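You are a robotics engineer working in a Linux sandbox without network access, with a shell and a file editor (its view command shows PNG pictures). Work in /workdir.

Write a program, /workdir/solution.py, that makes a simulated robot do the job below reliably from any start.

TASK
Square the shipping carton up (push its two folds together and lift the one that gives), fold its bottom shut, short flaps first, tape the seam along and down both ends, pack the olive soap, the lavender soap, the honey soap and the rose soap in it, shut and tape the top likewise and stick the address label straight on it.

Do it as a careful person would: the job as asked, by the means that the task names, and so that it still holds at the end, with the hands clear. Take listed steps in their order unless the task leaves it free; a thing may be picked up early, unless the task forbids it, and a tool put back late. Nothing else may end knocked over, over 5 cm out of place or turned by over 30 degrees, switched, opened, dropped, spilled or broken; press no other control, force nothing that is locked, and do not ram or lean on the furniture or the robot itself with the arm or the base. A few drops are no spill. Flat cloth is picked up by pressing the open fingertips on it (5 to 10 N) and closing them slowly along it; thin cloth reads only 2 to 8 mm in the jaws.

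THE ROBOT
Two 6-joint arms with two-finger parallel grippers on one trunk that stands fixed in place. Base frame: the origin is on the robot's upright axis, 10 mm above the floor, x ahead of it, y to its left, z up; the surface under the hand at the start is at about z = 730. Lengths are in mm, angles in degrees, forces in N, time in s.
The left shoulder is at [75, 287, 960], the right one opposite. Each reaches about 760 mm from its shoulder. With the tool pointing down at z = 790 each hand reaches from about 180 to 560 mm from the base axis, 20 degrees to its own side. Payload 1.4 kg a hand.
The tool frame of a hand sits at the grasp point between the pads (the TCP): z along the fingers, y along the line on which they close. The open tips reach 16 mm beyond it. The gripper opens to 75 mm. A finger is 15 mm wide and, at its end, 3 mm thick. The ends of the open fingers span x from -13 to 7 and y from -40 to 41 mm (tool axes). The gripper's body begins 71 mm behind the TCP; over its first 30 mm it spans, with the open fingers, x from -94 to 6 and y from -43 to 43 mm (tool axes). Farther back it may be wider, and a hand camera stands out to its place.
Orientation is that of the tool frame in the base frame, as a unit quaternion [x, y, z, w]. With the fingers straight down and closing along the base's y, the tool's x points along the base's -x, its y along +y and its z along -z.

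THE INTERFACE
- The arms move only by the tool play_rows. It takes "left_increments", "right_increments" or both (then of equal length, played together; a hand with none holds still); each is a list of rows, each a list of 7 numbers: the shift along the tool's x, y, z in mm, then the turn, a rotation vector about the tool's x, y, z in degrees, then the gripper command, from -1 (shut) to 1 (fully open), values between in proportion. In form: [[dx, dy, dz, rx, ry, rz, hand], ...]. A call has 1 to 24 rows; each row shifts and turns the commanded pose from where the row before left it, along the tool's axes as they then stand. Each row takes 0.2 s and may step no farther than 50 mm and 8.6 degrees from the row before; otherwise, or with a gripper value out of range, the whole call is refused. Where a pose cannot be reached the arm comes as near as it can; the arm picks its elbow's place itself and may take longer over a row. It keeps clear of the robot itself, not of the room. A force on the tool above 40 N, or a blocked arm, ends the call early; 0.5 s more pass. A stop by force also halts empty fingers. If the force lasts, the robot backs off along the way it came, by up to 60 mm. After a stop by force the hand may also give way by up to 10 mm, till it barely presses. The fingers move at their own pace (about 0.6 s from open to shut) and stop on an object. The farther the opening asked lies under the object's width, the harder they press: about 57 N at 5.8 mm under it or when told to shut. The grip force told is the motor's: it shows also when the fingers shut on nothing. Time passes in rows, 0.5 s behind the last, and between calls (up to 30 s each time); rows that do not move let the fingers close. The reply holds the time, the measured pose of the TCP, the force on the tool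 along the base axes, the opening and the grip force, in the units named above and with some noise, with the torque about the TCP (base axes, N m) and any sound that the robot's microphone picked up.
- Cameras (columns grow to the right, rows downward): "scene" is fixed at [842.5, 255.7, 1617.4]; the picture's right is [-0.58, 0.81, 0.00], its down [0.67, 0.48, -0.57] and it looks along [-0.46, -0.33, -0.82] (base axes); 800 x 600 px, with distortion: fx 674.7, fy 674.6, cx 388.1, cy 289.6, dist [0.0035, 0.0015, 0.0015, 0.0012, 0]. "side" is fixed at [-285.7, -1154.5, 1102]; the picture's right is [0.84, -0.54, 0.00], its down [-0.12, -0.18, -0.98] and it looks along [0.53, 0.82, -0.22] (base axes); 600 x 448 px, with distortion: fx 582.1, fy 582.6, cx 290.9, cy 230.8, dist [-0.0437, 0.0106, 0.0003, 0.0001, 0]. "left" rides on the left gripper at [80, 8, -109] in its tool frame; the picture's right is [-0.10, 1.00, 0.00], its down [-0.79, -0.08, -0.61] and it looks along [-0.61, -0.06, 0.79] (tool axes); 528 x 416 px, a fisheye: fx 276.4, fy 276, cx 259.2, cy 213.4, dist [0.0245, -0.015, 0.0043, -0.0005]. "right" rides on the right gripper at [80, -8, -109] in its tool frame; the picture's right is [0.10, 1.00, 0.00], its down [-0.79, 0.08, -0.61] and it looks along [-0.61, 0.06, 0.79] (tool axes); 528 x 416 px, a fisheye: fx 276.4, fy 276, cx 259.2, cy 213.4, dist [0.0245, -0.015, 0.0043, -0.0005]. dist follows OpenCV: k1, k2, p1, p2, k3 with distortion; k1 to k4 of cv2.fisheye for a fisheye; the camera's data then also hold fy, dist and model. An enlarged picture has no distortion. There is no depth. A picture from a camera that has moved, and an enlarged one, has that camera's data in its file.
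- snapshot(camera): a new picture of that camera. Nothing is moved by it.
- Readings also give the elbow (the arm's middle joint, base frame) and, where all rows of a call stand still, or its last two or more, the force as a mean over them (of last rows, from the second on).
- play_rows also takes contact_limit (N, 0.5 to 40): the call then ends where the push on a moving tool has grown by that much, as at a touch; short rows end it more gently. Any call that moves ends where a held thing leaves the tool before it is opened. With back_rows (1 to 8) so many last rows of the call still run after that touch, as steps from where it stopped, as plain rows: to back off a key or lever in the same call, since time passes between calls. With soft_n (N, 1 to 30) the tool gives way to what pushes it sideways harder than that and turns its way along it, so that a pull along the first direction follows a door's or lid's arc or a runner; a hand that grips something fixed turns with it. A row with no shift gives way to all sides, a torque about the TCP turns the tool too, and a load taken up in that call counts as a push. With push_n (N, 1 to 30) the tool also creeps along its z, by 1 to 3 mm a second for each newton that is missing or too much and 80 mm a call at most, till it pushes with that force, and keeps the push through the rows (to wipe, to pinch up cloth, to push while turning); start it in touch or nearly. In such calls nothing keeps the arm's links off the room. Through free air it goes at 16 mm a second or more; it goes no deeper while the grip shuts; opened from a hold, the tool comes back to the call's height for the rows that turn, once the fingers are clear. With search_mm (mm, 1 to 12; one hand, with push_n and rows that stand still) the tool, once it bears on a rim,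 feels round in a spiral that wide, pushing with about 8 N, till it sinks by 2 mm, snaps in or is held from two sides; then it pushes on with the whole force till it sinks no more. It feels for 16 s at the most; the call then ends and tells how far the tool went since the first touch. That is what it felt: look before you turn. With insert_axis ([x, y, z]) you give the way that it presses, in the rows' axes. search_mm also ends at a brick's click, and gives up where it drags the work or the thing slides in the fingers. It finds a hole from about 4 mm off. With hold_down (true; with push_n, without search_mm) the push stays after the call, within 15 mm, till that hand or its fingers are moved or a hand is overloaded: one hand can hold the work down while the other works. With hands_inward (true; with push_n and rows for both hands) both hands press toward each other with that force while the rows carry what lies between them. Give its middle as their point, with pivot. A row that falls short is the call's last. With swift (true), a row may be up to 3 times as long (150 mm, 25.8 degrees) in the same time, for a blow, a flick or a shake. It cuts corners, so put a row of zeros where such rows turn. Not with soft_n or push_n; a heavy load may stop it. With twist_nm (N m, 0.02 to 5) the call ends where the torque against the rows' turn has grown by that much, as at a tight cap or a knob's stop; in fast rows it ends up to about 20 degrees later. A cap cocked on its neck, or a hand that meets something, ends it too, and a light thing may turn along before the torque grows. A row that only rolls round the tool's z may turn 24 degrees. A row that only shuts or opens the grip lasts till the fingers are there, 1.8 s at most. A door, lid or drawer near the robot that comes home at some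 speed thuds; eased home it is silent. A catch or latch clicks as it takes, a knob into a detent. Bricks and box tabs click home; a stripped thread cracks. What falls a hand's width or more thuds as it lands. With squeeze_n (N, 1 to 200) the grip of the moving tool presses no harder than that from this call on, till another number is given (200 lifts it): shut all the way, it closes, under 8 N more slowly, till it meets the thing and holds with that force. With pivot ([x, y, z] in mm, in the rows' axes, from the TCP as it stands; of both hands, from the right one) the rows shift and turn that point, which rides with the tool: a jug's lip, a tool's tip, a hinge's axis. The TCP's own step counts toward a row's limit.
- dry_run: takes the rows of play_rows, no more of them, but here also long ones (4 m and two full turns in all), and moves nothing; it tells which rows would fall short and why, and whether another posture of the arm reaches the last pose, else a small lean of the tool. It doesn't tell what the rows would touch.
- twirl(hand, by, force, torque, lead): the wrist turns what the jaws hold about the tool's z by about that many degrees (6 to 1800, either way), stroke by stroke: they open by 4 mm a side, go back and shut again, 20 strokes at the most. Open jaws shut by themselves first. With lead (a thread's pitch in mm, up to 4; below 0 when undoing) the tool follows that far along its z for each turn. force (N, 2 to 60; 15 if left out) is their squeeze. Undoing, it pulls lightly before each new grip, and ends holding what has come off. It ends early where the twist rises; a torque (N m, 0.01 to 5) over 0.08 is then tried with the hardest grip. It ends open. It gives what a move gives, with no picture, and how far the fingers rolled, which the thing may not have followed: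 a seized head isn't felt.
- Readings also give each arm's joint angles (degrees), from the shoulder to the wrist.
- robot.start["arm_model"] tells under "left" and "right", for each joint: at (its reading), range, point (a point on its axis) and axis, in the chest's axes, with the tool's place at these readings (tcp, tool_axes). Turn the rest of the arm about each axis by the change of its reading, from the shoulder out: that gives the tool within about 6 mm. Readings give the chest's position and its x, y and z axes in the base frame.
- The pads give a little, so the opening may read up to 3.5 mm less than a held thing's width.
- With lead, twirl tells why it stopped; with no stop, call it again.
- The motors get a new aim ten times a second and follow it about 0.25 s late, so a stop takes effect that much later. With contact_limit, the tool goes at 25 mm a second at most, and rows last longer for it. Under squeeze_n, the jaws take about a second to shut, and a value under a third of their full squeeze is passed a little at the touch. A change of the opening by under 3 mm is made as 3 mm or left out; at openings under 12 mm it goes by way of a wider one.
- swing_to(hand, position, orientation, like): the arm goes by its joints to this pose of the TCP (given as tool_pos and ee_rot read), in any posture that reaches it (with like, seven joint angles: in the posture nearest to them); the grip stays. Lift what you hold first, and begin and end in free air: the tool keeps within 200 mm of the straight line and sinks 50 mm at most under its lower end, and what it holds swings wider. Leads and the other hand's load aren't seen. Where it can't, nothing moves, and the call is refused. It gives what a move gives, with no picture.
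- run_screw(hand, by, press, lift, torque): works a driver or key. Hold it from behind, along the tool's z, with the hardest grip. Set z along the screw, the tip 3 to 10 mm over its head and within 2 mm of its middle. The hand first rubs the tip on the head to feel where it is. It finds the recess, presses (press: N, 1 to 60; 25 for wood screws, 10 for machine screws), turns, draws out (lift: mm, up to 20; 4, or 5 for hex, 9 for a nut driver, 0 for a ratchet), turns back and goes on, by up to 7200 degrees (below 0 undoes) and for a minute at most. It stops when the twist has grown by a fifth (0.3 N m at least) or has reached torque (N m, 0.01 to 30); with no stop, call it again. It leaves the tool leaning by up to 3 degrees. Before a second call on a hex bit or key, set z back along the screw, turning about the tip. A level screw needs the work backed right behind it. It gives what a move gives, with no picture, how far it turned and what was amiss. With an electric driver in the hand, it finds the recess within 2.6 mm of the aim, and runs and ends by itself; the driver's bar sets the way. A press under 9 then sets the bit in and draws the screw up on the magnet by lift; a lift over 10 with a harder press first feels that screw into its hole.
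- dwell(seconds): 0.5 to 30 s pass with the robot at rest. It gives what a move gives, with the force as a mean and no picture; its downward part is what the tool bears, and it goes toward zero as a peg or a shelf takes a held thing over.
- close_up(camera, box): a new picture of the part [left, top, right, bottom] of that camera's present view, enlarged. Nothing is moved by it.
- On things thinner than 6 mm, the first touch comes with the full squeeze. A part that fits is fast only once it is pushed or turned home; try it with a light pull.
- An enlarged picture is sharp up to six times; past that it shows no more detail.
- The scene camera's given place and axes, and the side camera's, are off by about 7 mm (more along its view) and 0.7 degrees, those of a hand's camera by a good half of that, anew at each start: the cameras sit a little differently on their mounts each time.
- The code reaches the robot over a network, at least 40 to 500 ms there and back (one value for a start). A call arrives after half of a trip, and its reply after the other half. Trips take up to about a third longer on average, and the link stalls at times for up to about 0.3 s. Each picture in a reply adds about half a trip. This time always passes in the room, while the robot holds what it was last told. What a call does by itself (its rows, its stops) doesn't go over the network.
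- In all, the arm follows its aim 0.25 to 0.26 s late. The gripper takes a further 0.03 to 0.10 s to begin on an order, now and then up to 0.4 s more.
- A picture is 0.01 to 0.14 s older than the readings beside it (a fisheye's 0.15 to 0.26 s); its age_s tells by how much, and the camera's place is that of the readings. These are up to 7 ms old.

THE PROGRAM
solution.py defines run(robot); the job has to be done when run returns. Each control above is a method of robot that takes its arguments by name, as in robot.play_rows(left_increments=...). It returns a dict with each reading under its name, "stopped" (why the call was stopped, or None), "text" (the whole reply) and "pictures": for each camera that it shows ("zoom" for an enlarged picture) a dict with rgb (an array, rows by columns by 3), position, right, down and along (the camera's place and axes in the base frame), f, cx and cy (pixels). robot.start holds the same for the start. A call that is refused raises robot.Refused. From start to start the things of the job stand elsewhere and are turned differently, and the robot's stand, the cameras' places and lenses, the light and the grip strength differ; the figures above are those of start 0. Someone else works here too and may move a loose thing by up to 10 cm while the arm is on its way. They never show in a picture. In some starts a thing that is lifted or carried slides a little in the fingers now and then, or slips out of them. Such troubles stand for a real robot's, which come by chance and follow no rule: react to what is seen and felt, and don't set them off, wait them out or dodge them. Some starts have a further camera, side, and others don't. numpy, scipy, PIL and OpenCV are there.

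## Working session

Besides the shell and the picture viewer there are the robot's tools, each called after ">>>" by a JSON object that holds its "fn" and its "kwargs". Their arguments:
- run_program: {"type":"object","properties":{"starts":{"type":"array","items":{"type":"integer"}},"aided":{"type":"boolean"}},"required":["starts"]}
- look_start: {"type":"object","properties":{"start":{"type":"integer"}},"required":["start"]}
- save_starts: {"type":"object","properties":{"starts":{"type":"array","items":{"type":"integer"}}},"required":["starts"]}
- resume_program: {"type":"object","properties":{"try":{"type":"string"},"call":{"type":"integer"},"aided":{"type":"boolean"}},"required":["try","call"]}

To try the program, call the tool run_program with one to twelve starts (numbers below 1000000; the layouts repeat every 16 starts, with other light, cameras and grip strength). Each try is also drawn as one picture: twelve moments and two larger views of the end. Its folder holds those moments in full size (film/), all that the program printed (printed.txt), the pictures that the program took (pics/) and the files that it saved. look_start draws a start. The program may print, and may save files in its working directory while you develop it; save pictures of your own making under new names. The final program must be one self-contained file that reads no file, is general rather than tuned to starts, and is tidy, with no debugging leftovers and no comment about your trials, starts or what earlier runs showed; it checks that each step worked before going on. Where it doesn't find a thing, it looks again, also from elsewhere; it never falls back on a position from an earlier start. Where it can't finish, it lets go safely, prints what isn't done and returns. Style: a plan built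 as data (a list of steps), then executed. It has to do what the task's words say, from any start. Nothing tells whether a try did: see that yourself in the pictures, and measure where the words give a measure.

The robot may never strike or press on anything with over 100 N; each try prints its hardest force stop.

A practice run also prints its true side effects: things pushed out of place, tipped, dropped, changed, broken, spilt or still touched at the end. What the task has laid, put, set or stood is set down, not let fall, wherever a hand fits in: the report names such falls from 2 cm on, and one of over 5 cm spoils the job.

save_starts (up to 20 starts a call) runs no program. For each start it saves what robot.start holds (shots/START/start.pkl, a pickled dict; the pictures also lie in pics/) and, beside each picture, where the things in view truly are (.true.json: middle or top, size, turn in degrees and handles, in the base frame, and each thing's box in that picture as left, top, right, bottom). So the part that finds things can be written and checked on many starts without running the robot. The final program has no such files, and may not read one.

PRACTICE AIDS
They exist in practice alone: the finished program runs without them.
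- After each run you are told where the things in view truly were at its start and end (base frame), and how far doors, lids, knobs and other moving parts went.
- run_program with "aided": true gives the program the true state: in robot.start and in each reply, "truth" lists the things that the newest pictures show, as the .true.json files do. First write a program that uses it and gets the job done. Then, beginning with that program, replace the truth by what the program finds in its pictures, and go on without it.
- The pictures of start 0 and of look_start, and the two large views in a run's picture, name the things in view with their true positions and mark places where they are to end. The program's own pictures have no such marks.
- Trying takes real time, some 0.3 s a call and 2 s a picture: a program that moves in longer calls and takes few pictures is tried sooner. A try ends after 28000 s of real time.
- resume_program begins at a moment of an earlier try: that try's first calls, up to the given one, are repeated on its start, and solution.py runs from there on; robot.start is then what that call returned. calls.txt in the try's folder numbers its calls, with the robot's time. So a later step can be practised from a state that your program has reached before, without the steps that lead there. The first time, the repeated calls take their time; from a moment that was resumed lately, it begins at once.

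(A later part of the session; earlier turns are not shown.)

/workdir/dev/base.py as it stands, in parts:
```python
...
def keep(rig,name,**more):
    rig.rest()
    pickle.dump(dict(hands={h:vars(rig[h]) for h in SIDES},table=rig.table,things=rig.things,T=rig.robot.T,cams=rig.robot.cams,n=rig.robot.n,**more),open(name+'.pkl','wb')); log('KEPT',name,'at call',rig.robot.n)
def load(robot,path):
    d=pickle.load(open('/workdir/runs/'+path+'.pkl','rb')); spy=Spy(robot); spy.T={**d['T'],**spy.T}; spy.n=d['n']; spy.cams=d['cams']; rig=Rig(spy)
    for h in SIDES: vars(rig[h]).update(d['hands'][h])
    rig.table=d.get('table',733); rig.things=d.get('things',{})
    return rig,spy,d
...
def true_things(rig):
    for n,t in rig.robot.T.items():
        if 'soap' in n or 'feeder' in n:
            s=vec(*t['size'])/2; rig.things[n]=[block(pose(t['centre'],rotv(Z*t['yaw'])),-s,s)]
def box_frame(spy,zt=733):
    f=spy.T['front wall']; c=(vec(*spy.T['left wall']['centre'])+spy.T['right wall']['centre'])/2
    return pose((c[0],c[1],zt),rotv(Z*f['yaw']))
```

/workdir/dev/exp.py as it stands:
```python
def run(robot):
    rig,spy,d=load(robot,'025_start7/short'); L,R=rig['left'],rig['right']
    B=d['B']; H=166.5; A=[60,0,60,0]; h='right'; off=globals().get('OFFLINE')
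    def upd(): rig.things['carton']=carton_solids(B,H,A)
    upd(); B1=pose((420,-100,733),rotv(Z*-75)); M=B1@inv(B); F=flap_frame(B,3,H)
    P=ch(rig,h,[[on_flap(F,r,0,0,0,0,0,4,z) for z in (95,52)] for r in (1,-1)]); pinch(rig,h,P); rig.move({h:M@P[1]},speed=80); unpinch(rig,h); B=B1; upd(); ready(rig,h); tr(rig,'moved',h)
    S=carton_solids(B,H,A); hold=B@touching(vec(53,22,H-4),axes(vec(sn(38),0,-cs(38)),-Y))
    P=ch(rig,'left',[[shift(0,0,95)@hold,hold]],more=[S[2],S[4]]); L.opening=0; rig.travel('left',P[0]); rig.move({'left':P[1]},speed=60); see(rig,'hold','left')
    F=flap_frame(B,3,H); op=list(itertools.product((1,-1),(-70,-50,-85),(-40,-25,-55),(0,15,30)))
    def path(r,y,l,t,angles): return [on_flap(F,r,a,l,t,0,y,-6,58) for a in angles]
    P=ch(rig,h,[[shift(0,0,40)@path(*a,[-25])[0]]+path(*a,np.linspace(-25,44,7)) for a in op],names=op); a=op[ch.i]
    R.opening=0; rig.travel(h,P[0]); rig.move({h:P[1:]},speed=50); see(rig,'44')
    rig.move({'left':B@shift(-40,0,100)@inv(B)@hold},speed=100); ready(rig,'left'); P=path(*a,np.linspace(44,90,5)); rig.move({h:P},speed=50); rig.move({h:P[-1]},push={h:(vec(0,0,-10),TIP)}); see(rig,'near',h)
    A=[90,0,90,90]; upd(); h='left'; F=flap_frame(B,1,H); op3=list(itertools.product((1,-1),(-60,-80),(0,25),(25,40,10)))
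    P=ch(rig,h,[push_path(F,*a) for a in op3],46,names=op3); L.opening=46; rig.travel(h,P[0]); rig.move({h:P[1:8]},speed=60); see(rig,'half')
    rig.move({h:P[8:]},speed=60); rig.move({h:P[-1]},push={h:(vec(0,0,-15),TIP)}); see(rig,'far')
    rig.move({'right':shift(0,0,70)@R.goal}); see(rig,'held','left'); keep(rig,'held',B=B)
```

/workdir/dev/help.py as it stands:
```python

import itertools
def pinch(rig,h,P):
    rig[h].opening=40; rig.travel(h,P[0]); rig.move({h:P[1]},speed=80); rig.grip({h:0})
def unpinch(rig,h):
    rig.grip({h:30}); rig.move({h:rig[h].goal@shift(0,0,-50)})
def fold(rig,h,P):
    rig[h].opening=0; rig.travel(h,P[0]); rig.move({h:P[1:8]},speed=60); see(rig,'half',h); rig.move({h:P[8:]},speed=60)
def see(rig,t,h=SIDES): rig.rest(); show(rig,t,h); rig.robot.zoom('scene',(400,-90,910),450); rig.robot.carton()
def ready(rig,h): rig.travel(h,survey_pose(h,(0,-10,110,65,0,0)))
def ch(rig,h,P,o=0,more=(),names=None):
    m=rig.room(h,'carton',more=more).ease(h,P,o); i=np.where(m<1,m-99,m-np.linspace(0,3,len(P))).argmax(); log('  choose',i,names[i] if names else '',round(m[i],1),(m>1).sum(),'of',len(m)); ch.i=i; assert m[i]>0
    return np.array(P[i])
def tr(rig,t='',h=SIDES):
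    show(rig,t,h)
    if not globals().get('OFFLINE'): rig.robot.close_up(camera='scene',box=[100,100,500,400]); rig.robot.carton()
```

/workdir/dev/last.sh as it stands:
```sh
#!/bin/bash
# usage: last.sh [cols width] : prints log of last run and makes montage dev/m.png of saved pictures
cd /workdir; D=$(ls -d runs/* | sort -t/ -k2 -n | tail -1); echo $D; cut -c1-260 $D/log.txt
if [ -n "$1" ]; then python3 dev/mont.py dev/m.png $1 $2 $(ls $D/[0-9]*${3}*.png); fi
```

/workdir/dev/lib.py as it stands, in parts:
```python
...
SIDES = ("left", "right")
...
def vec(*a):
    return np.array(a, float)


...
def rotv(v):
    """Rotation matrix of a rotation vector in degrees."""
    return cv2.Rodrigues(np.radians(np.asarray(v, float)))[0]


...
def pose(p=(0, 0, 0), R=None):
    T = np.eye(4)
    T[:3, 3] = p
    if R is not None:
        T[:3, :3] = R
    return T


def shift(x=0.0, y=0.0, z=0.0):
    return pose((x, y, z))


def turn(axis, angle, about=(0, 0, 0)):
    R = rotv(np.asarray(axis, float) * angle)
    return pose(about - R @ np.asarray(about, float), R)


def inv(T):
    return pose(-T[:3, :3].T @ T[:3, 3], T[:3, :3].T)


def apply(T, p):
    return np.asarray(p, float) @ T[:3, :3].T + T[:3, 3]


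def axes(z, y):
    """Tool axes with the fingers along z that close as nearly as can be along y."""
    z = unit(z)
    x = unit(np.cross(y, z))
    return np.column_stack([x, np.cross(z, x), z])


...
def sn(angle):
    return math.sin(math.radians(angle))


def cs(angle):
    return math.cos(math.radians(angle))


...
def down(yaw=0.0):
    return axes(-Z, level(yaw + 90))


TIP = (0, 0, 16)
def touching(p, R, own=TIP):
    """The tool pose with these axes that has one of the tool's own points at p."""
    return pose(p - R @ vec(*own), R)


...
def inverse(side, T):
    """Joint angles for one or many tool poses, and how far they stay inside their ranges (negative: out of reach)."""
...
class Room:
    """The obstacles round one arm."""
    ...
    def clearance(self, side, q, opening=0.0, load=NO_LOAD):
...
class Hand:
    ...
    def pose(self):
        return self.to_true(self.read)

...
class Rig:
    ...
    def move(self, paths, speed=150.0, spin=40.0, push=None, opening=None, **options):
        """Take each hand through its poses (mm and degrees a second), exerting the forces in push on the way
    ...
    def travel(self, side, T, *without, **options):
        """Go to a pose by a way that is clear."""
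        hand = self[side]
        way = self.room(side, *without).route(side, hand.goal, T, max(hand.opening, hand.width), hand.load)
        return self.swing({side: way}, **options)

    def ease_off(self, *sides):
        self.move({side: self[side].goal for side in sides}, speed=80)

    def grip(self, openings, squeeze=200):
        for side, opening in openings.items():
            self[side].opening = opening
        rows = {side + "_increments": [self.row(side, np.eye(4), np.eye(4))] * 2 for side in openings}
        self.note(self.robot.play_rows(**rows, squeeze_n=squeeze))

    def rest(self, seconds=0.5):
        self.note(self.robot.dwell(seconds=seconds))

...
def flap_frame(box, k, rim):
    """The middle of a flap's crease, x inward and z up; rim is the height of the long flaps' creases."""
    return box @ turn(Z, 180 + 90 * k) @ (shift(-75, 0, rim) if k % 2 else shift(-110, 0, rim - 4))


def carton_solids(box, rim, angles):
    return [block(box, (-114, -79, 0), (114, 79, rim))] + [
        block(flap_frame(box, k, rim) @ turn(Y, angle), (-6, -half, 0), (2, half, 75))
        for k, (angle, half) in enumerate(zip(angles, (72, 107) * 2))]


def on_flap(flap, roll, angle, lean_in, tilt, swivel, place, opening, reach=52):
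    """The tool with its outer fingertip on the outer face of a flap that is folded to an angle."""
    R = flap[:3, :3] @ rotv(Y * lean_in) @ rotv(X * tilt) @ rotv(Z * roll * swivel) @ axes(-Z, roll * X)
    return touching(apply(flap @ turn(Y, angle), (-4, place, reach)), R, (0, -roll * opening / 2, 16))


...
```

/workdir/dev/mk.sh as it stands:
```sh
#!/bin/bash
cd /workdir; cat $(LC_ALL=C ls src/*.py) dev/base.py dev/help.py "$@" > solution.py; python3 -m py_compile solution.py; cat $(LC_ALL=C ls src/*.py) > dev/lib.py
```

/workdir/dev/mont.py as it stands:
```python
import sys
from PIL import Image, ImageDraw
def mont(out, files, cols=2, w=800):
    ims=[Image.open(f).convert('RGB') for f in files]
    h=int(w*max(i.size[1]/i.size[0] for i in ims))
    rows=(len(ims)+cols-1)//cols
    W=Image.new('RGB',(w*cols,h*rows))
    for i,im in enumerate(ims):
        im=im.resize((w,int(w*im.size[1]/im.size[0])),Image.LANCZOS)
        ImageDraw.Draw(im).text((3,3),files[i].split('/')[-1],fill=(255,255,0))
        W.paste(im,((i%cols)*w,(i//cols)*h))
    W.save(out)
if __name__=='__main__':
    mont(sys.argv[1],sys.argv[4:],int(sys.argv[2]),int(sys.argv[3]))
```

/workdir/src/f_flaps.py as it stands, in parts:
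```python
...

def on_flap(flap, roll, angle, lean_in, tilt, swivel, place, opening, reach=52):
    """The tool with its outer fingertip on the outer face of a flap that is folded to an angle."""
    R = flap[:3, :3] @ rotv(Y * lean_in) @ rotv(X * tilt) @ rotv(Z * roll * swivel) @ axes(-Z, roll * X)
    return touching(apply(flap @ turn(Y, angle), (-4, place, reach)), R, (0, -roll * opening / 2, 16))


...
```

```bash
cd /workdir
python3 - <<'EOF'
s=open('/workdir/dev/exp.py').read()
s=s[:s.index("    S=carton_solids(B,H,A); hold")]+'''    S=carton_solids(B,H,A); hold=B@touching(vec(-53,22,H-4),axes(vec(-sn(38),0,-cs(38)),Y))
    P=ch(rig,h,[[shift(0,0,80)@hold,hold]],more=[S[2],S[4]]); R.opening=0; rig.travel(h,P[0]); rig.move({h:P[1]},speed=60); see(rig,'hold',h)
    h='left'; F=flap_frame(B,3,H); op=list(itertools.product((1,-1),(70,50,85),(-25,-40,-10),(-15,-30,0)))
    def path(r,y,l,t,angles): return [on_flap(F,r,a,l*min(1,(100-a)/45) if l>0 else l,t,0,y,-6,58) for a in angles]
    P=ch(rig,h,[[shift(0,0,40)@path(*a,[-25])[0]]+path(*a,np.linspace(-25,44,7)) for a in op],names=op); a=op[ch.i]
    L.opening=0; rig.travel(h,P[0]); rig.move({h:P[1:]},speed=50); see(rig,'44')
    rig.move({'right':B@shift(30,0,85)@inv(B)@hold},speed=100); A=[88,0,88,44]; upd(); ready(rig,'right'); P=path(*a,np.linspace(44,90,5)); rig.move({h:P},speed=50); rig.move({h:P[-1]},push={h:(vec(0,0,-10),TIP)}); see(rig,'near',h)
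    A=[90,0,90,90]; upd(); h='right'; F=flap_frame(B,1,H); op=list(itertools.product((1,-1),(40,60,80),(25,10),(-10,-25,10)))
    P=ch(rig,h,[[shift(0,0,40)@path(*a,[-25])[0]]+path(*a,np.linspace(-25,90,12)) for a in op],names=op); rig.travel(h,P[0]); rig.move({h:P[1:8]},speed=60); see(rig,'half')
    rig.move({h:P[8:]},speed=60); rig.move({h:P[-1]},push={h:(vec(0,0,-8),TIP)}); rig.rest(2); see(rig,'far')
    rig.ease_off(*SIDES); rig.move({h:shift(0,0,80)@rig[h].goal for h in SIDES}); see(rig,'free'); keep(rig,'long',B=B)
'''
open('/workdir/dev/exp.py','w').write(s)
EOF
dev/mk.sh dev/exp.py && python3 dev/fake.py 025_start7/short | grep -A9 choose
```

```text
  choose 0  8.2 2 of 2
[252] moved |r 305,-300,993 e0,0,0 0d F0,0,0 M0,0,0 w30.0
  choose 0  -1.2 0 of 1Traceback (most recent call last):
  File "/workdir/dev/fake.py", line 20, in <module>
    f=Fake(pickle.load(open('/workdir/runs/'+sys.argv[1]+'.pkl','rb'))); S.run(f); print('robot s',round(f.t))
                                                                         ~~~~~^^^
  File "/workdir/solution.py", line 844, in run
    P=ch(rig,h,[[shift(0,0,80)@hold,hold]],more=[S[2],S[4]]); R.opening=0; rig.travel(h,P[0]); rig.move({h:P[1]},speed=60); see(rig,'hold',h)
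  File "/workdir/solution.py", line 832, in ch
    m=rig.room(h,'carton',more=more).ease(h,P,o); i=np.where(m<1,m-99,m-np.linspace(0,3,len(P))).argmax(); log('  choose',i,names[i] if names else '',round(m[i],1),(m>1).sum(),'of',len(m)); ch.i=i; assert m[i]>0
                                                                                                                                                                                                             ^^^^^^
AssertionError
```

```bash
cd /workdir && cat > dev/t.py <<'EOF'
from u import *
for H in (166.5,91):
 for c in ((420,-100,-75),(420,-100,-60),(420,-100,-45),(420,-200,-60),(490,-100,-60),(490,-200,-45),(400,0,-60)):
  B=pose((c[0],c[1],733),rotv(Z*c[2]));S=carton_solids(B,H,[60,0,60,0]); hold=B@touching(vec(-53,22,H-4),axes(vec(-sn(38),0,-cs(38)),Y))
  q,m=inverse('right',np.array([shift(0,0,80)@hold,hold])); print(H,c,q[1],m,[Room(0,[s]).clearance('right',q).round() for s in (S[2],S[4])])
EOF
cd dev; python3 t.py
```

```text
166.5 (420, -100, -75) [15.8 37.9 84.9 56.6 38.  91.1] [15.1 26.9] [array([12., -2.]), array([53., 52.])]
166.5 (420, -100, -60) [16.9 46.7 69.9 73.4 36.8 73.6] [-2.4 14.6] [array([ 12., -13.]), array([53., 52.])]
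166.5 (420, -100, -45) [18.6 56.3 53.  89.8 33.5 57.8] [-23.3  -1.8] [array([ 12., -18.]), array([53., 52.])]
166.5 (420, -200, -60) [ 4.  45.1 73.4 80.4 33.6 58.2] [-9.   7.6] [array([ 12., -18.]), array([53., 52.])]
166.5 (490, -100, -60) [ 14.7  76.2  13.8 101.7  36.4  70.8] [-21.9 -13.7] [array([ 36., -16.]), array([24., 46.])]
166.5 (490, -200, -45) [  5.5  77.4  13.8 115.3  28.4  43.7] [-35.3 -27.3] [array([ 42., -12.]), array([18., 34.])]
166.5 (400, 0, -60) [29.5 49.  65.6 65.8 38.  89.4] [ 4.6 21.9] [array([12., -3.]), array([53., 52.])]
91 (420, -100, -75) [15.8 45.3 90.8 43.2 38.  91.1] [26.9 26.9] [array([12., -2.]), array([53., 52.])]
91 (420, -100, -60) [16.9 53.  76.4 60.6 36.8 73.6] [13.7 27.4] [array([ 12., -13.]), array([53., 52.])]
91 (420, -100, -45) [18.6 61.3 61.  76.8 33.5 57.8] [-2.7 11.2] [array([ 12., -18.]), array([53., 52.])]
91 (420, -200, -60) [ 4.  51.8 79.5 67.6 33.6 58.2] [ 6.7 20.4] [array([ 12., -18.]), array([53., 52.])]
91 (490, -100, -60) [14.7 75.8 31.6 84.3 36.4 70.8] [-14.2  -0.9] [array([ 17., -15.]), array([46., 52.])]
91 (490, -200, -45) [  5.5  85.4  13.8 107.3  28.4  43.7] [-27.8 -19.3] [array([ 27., -15.]), array([33., 42.])]
91 (400, 0, -60) [29.5 54.9 72.5 53.  38.  89.4] [21.3 28.6] [array([12., -3.]), array([53., 52.])]
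```

```bash
cd /workdir && cat > dev/t.py <<'EOF'
from u import *
for H in (166.5,):
 for c in ((420,-100,-75),(420,-100,-60),(420,-200,-60),(490,-100,-60),(490,-100,-80),(490,-200,-80),(400,0,-60)):
  B=pose((c[0],c[1],733),rotv(Z*c[2]));S=carton_solids(B,H,[60,0,60,0]); hold=B@touching(vec(-55,22,H-34),axes(vec(-sn(20),0,-cs(20)),Y))
  q,m=inverse('right',np.array([shift(0,0,115)@hold,hold])); print(H,c,q[1],m,[Room(0,[s]).clearance('right',q).round() for s in (S[2],S[4])])
EOF
cd dev; python3 t.py; cd ..; sed -i 's/vec(-53,22,H-4),axes(vec(-sn(38),0,-cs(38)),Y)/vec(-55,22,H-34),axes(vec(-sn(20),0,-cs(20)),Y)/; s/shift(0,0,80)@hold/shift(0,0,95)@hold/; s/shift(30,0,85)/shift(0,0,110)/' dev/exp.py;  dev/mk.sh dev/exp.py && python3 dev/fake.py 025_start7/short | grep -A9 choose
```

```text
166.5 (420, -100, -75) [21.9 37.4 83.5 56.6 19.8 97.4] [ 6.4 20.6] [array([44.,  8.]), array([74., 52.])]
166.5 (420, -100, -60) [22.7 41.8 76.  64.9 19.8 82.2] [-2.8 23.1] [array([44.,  4.]), array([74., 52.])]
166.5 (420, -200, -60) [ 9.7 36.8 84.6 65.8 18.7 68.5] [-2.7 22.2] [array([44., -1.]), array([74., 52.])]
166.5 (490, -100, -60) [19.6 63.3 36.7 83.8 19.7 79. ] [-19.9   1.1] [array([52.,  3.]), array([45., 52.])]
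166.5 (490, -100, -80) [18.7 52.9 56.2 67.7 19.8 99.3] [-13.6  13.5] [array([46.,  8.]), array([65., 52.])]
166.5 (490, -200, -80) [ 6.9 48.  65.2 68.  20.  86.7] [-10.2  20. ] [array([44.,  6.]), array([74., 52.])]
166.5 (400, 0, -60) [35.  48.2 64.7 65.2 19.9 95.4] [-7.8 21.1] [array([44.,  8.]), array([74., 52.])]
  choose 0  8.2 2 of 2
[252] moved |r 305,-300,993 e0,0,0 0d F0,0,0 M0,0,0 w30.0
  choose 0  8.5 1 of 1
[255] hold |r 428,-47,881 e0,0,0 0d F0,0,0 M0,0,0 w0.0
  choose 22 (1, 85, -40, -30) 26.7 13 of 54
[258] 44 |l 349,-23,953 e0,0,0 0d F0,0,0 M0,0,0 w0.0 |r 428,-47,881 e0,0,0 0d F0,0,0 M0,0,0 w0.0
[263] near |l 340,4,876 e0,0,0 0d F0,0,0 M0,0,0 w0.0
  choose 1 (1, 40, 25, -25) 26.7 18 of 36
[266] half |l 340,4,876 e0,0,0 0d F0,0,0 M0,0,0 w0.0 |r 470,-135,962 e0,0,0 0d F0,0,0 M0,0,0 w0.0
[270] far |l 340,4,876 e0,0,0 0d F0,0,0 M0,0,0 w0.0 |r 442,-149,908 e0,0,0 0d F0,0,0 M0,0,0 w0.0
[273] free |l 369,-17,992 e0,0,0 0d F0,0,0 M0,0,0 w0.0 |r 450,-140,998 e0,0,0 0d F0,0,0 M0,0,0 w0.0
KEPT long at call 274
robot s 47
```

>>> {"fn": "resume_program", "kwargs": {"try": "025_start7", "call": 245, "aided": true}}

```text
start 7: the program ran to its end; ended at 444 s after 36 calls; force stops 0; side effects: none; picture: runs/032_start7/film.png
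truly, at the start (base frame, mm): shipping carton middle [412.0, -76.0, 735.0], turned -89.0 degrees; olive soap middle [323.0, 152.0, 750.0], turned 177.0 degrees; shipping carton inside top [372.0, -76.0, 812.0], turned -89.0 degrees; lavender soap middle [348.0, 287.0, 750.0], turned -26.0 degrees; honey soap middle [444.0, 115.0, 750.0], turned -3.0 degrees; rose soap middle [493.0, 283.0, 750.0], turned -161.0 degrees; address label middle [551.0, 151.0, 808.0], turned -89.0 degrees; shipping carton left bottom flap middle [331.0, -42.0, 742.0], turned to 0.0 degrees (shut 90.0, open 0.0); shipping carton front bottom flap middle [328.0, -77.0, 735.0], turned to 0.0 degrees (shut 90.0, open 0.0); shipping carton left wall middle [411.0, -41.0, 742.0], turned to 2.0 degrees (shut 90.0, open 0.0); shipping carton back bottom flap middle [330.0, -227.0, 744.0], turned to 0.0 degrees (shut 90.0, open 0.0); shipping carton left top flap middle [491.0, -39.0, 742.0], turned to 0.0 degrees (shut 90.0, open 0.0); label feeder middle [589.0, 152.0, 771.0], turned -89.0 degrees; shipping carton back wall middle [414.0, -226.0, 744.0], turned to 178.0 degrees (shut 90.0, open 0.0); shipping carton front top flap middle [496.0, -74.0, 735.0], turned to 0.0 degrees (shut 90.0, open 0.0); shipping carton right bottom flap middle [335.0, -262.0, 738.0], turned to -0.0 degrees (shut 90.0, open 0.0)
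truly, at the end (base frame, mm): shipping carton middle [376.0, -73.0, 855.0], turned -98.0 degrees; olive soap middle [323.0, 152.0, 750.0], turned 177.0 degrees; shipping carton inside top [452.0, -84.0, 894.0], turned -98.0 degrees; lavender soap middle [348.0, 287.0, 750.0], turned -26.0 degrees; honey soap middle [444.0, 115.0, 750.0], turned -3.0 degrees; rose soap middle [493.0, 283.0, 750.0], turned -161.0 degrees; address label middle [551.0, 151.0, 808.0], turned -89.0 degrees; shipping carton front bottom flap middle [377.0, -73.0, 939.0], turned to 1.2 degrees (shut 90.0, open 0.0); shipping carton right bottom flap middle [441.0, -161.0, 914.0], turned to 62.6 degrees (shut 90.0, open 0.0); shipping carton back bottom flap middle [528.0, -95.0, 939.0], turned to 0.4 degrees (shut 90.0, open 0.0); shipping carton left bottom flap middle [463.0, -9.0, 909.0], turned to 71.8 degrees (shut 90.0, open 0.0); shipping carton right wall middle [436.0, -195.0, 855.0], turned to 90.0 degrees (shut 90.0, open 0.0); shipping carton back wall middle [528.0, -95.0, 855.0], turned to 90.0 degrees (shut 90.0, open 0.0); shipping carton left wall middle [468.0, 27.0, 855.0], turned to 90.0 degrees (shut 90.0, open 0.0); shipping carton front top flap middle [376.0, -73.0, 771.0], turned to 1.2 degrees (shut 90.0, open 0.0); shipping carton right top flap middle [436.0, -196.0, 775.0], turned to -1.1 degrees (shut 90.0, open 0.0)
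truly, parts that move: shipping carton left bottom flap turns from 90 (shut) to 0 (open) degrees: 0 at the start, 0 to 120.9 on the way, 71.8 at the end; shipping carton front bottom flap turns from 90 (shut) to 0 (open) degrees: 0 at the start, -0.4 to 5.2 on the way, 1.2 at the end; shipping carton left wall turns from 90 (shut) to 0 (open) degrees: 2 at the start, 2 to 90.5 on the way, 90 at the end; shipping carton back bottom flap turns from 90 (shut) to 0 (open) degrees: 0 at the start, 0 to 6.8 on the way, 0.4 at the end; shipping carton left top flap turns from 90 (shut) to 0 (open) degrees: 0 at the start, 0 to 2.2 on the way, 2.2 at the end; shipping carton back wall turns from 90 (shut) to 0 (open) degrees: 178 at the start, 89.5 to 178 on the way, 90 at the end; shipping carton front top flap turns from 90 (shut) to 0 (open) degrees: 0 at the start, -0.7 to 2.8 on the way, 1.2 at the end; shipping carton right bottom flap turns from 90 (shut) to 0 (open) degrees: -0 at the start, -0 to 87.4 on the way, 62.6 at the end
```

```bash
cd /workdir && dev/last.sh 3 440
```

```text
runs/032_start7
  choose 0  8.2 2 of 2
[252] moved |r 302,-298,991 e-3,2,-2 1d F2,0,1 M-4,3,-3 w29.5
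  T  349,-116,855 -74.0 90 W ? 93 b 56,63,-0,0 t ?,0,-1,?
  choose 0  8.5 1 of 1
[256] hold |r 426,-42,887 e-2,4,6 1d F0,0,6 M-10,6,4 w0.0
  T  348,-114,855 -74.0 90 W 87 93 b 121,87,-0,0 t 1,?,-0,1
  choose 22 (1, 85, -40, -30) 26.6 13 of 54
[260] 44 |l 343,-24,950 e-5,-1,-3 1d F-3,0,1 M2,5,-1 w0.0 |r 435,-41,886 e7,6,6 3d F0,0,4 M-15,-5,5 w0.0
  T  367,-95,855 -82.0 90 W 89 91 b 118,87,5,0 t 1,?,-0,3
[266] near |l 341,2,877 e1,-2,1 1d F0,0,1 M4,0,-3 w0.0
  T  386,-79,855 -90.0 90 W 88 92 b 72,62,2,0 t 1,?,-1,?
  choose 1 (1, 40, 25, -25) 26.7 18 of 36
[270] half |l 341,2,877 e1,-2,1 1d F0,0,1 M1,-1,-1 w0.0 |r 499,-123,987 e28,13,27 10d F3,1,10 M3,-9,-5 w0.0
  T  372,-82,855 -91.0 90 W 90 90 b 72,63,2,5 t 1,?,3,?
[275] far |l 341,3,877 e1,-2,1 1d F0,0,1 M0,-4,3 w0.0 |r 536,-121,966 e92,29,65 28d F0,-4,36 M2,-21,-8 w0.0
  T  408,-83,860 -92.0 94 W 90 90 b 72,63,2,7 t 2,?,-0,?
[279] free |l 368,-20,989 e0,-3,-3 1d F0,0,-1 M-6,-2,-1 w0.0 |r 451,-140,998 e1,0,0 1d F-3,-1,-1 M-1,-2,4 w0.0
  T  376,-73,855 -98.0 90 W 90 90 b 72,63,1,0 t ?,-1,1,?
KEPT long at call 281
```

View /workdir/dev/m.png

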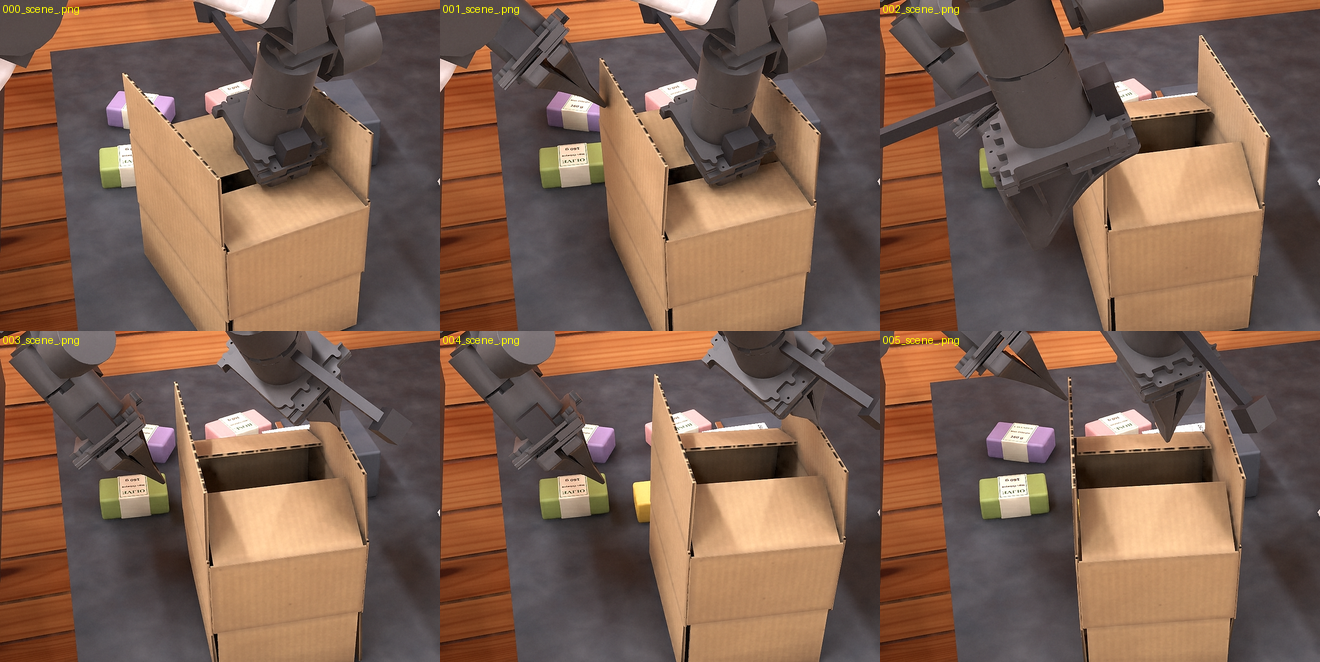

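```bash
cd /workdir
python3 - <<'EOF'
s=open('/workdir/src/f_flaps.py').read()
s=s[:s.index('def on_flap')]+'''def on_flap(flap, roll, place, tilt, angle, lean_in, opening, reach=52):
    """The tool with its outer fingertip on the outer face of a flap that is folded to an angle."""
    R = flap[:3, :3] @ rotv(Y * lean_in) @ rotv(X * tilt) @ axes(-Z, roll * X)
    return touching(apply(flap @ turn(Y, angle), (-4, place, reach)), R, (0, -roll * opening / 2, 16))


def bend_path(flap, roll, place, tilt, first, bent):
    """Take an upright flap by its faces and turn it about its crease, which does not shove the light carton aside."""
    astride = flap @ turn(Y, first, (-2, 0, 62)) @ inv(flap) @ on_flap(flap, roll, place, tilt, 0, 0, 4)
    return [astride @ shift(0, 0, -45), astride] + [
        on_flap(flap, roll, place, tilt, a, a, 4) for a in np.linspace(first, bent, 6)]


def bear_path(flap, roll, place, tilt, last_tilt, bent, end):
    """Open and right the hand, while its outer fingertip bears the bent flap on down."""
    return [on_flap(flap, roll, place, *stage) for stage in np.linspace((tilt, bent + 3, bent, 14), (last_tilt, end, 0, 46), 7)]


def push_path(flap, roll, place, tilt, lean_in, angles):
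    """Push a flap over with the shut fingertips."""
    poses = [on_flap(flap, roll, place, tilt, a, min(lean_in, 100 - a), -4, 58) for a in angles]
    return [shift(0, 0, 40) @ poses[0]] + poses


def crease_path(flap, roll, place, tilt, lean_in):
    """Come down astride a folded flap and its wall, and press the two together."""
    R = flap[:3, :3] @ rotv(Y * lean_in) @ rotv(X * tilt) @ axes(-Z, roll * X)
    return [touching(apply(flap, (x, place, z)), R) for x, z in ((22, 50), (22, -8), (16, -26), (6, -26))]
'''
open('/workdir/src/f_flaps.py','w').write(s)
EOF
cat > dev/exp.py <<'EOF'
def run(robot):
    rig,spy,d=load(robot,'017_start7/up'); L,R=rig['left'],rig['right']; true_things(rig); off=globals().get('OFFLINE')
    B=pose((393,-60,733),rotv(Z*-84)); H=166.5; A=[0,0,0,0]; prod=lambda *a:list(itertools.product(*a))
    def upd(): rig.things['carton']=carton_solids(B,H,A)
    upd(); rig.grip({'left':0}); rig.move({'left':shift(-20,0,0)@L.pose},speed=60); B=shift(-20,0,0)@B; unpinch(rig,'left'); tr(rig,'free','left')
    if not off: B=box_frame(spy)
    upd(); ready(rig,'left'); B1=pose((420,-100,733),rotv(Z*-78)); h='right'
    OP=np.r_[46,46,np.full(6,4),np.linspace(14,46,7)]
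    def take(h,P,M=np.eye(4)):
        rig[h].opening=46; rig.travel(h,M@P[0]); rig.move({h:M@P[1]},speed=80); rig.move({h:M@P[1]},opening=20); rig.move({h:M@P[2]},speed=30,opening=0)
    for k in (0,2):
        S=carton_solids(B1,H,A); F=flap_frame(B1,k,H); more=[S[j+1] for j in range(4) if j!=k and not A[j]]
        op=[(r,r*p,r*t,r*u,f) for r,p,t,u,f in prod((1,-1),(0,15,30),(-15,-30,0),(0,-15),(0,))]
        P=ch(rig,h,[bend_path(F,r,p,t,f,52)+bear_path(F,r,p,t,u,52,108) for r,p,t,u,f in op],OP,more=more,names=op); r=op[ch.i][0]
        take(h,P,B@inv(B1)); rig.move({h:P[2]},speed=70); B=B1; rig.move({h:P[3:8]},spin=30); R.opening=14; rig.move({h:P[8:]},spin=30,opening=46); tr(rig,'down',h)
        op=[(r,r*p,r*t,l) for p,t,l in prod((40,30),(0,-10,-20),(0,))]
        P=ch(rig,h,[crease_path(F,*a) for a in op],vec(66,66,50,22),more=more,names=op)
        rig.move({h:[shift(0,0,65)@R.goal,P[0]]},opening=66); rig.move({h:P[1]},speed=60); rig.move({h:P[2]},speed=40,opening=50); rig.move({h:P[3]},speed=12,opening=21,squeeze_n=25); rig.rest(1.5); see(rig,'creased',h)
        rig.move({h:P[2]},speed=20,opening=55,squeeze_n=200); rig.move({h:[P[1],P[0],shift(0,0,45)@P[0]]},speed=100,opening=66); A[k]=92; tr(rig,'off',h)
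        if not off: B=box_frame(spy)
        upd()
    ready(rig,h); keep(rig,'short',B=B)
    h='left'; S=carton_solids(B1,H,A); F=flap_frame(B1,1,H); op=prod((1,-1),(-65,-80),(30,40,20),(0,20))
    P=ch(rig,h,[bend_path(F,*a,42) for a in op],OP[:8],more=[S[4]],names=op); a=op[ch.i]
    take(h,P,B@inv(B1)); rig.move({h:P[2:]},speed=70,spin=30); B=B1; A[1]=42; upd(); see(rig,'far 42',h)
    N=flap_frame(B,3,H); op=prod((1,-1),(-20,-45,-70),(0,15,30),(-20,-35))
    Q=ch(rig,'right',[push_path(N,*b,np.linspace(-25,90,12)) for b in op],names=op); R.opening=0; rig.travel('right',Q[0]); rig.move({'right':Q[1:]},speed=60); see(rig,'near')
    rig.move({h:[on_flap(F,*a[:3],b,b,4) for b in (50,58)]},spin=30); L.opening=14; P=bear_path(F,*a[:3],a[2],58,90); rig.move({h:P},spin=30,opening=46)
    rig.move({h:P[-1]},push={h:(vec(0,0,-14),TIP)}); rig.move({'right':shift(-30,0,60)@R.goal}); A=[90]*4; upd(); see(rig,'held',h); keep(rig,'held',B=B)
EOF
dev/mk.sh dev/exp.py && python3 dev/fake.py 017_start7/up | grep -A9 -E "choose|robot s" | grep -v '^\['
```

```text
  choose 7 (1, 15, -15, -15, 0) 14.8 3 of 36
  choose 4 (1, 30, -10, 0) 17.2 4 of 6
  choose 25 (-1, -15, 15, 15, 0) 10.8 3 of 36
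  choose 4 (-1, -30, 10, 0) 17.0 2 of 6
KEPT short at call 241
  choose 13 (-1, -65, 30, 20) 20.5 9 of 24
  choose 5 (1, -20, 30, -35) 26.7 18 of 36
KEPT held at call 256
robot s 75
```

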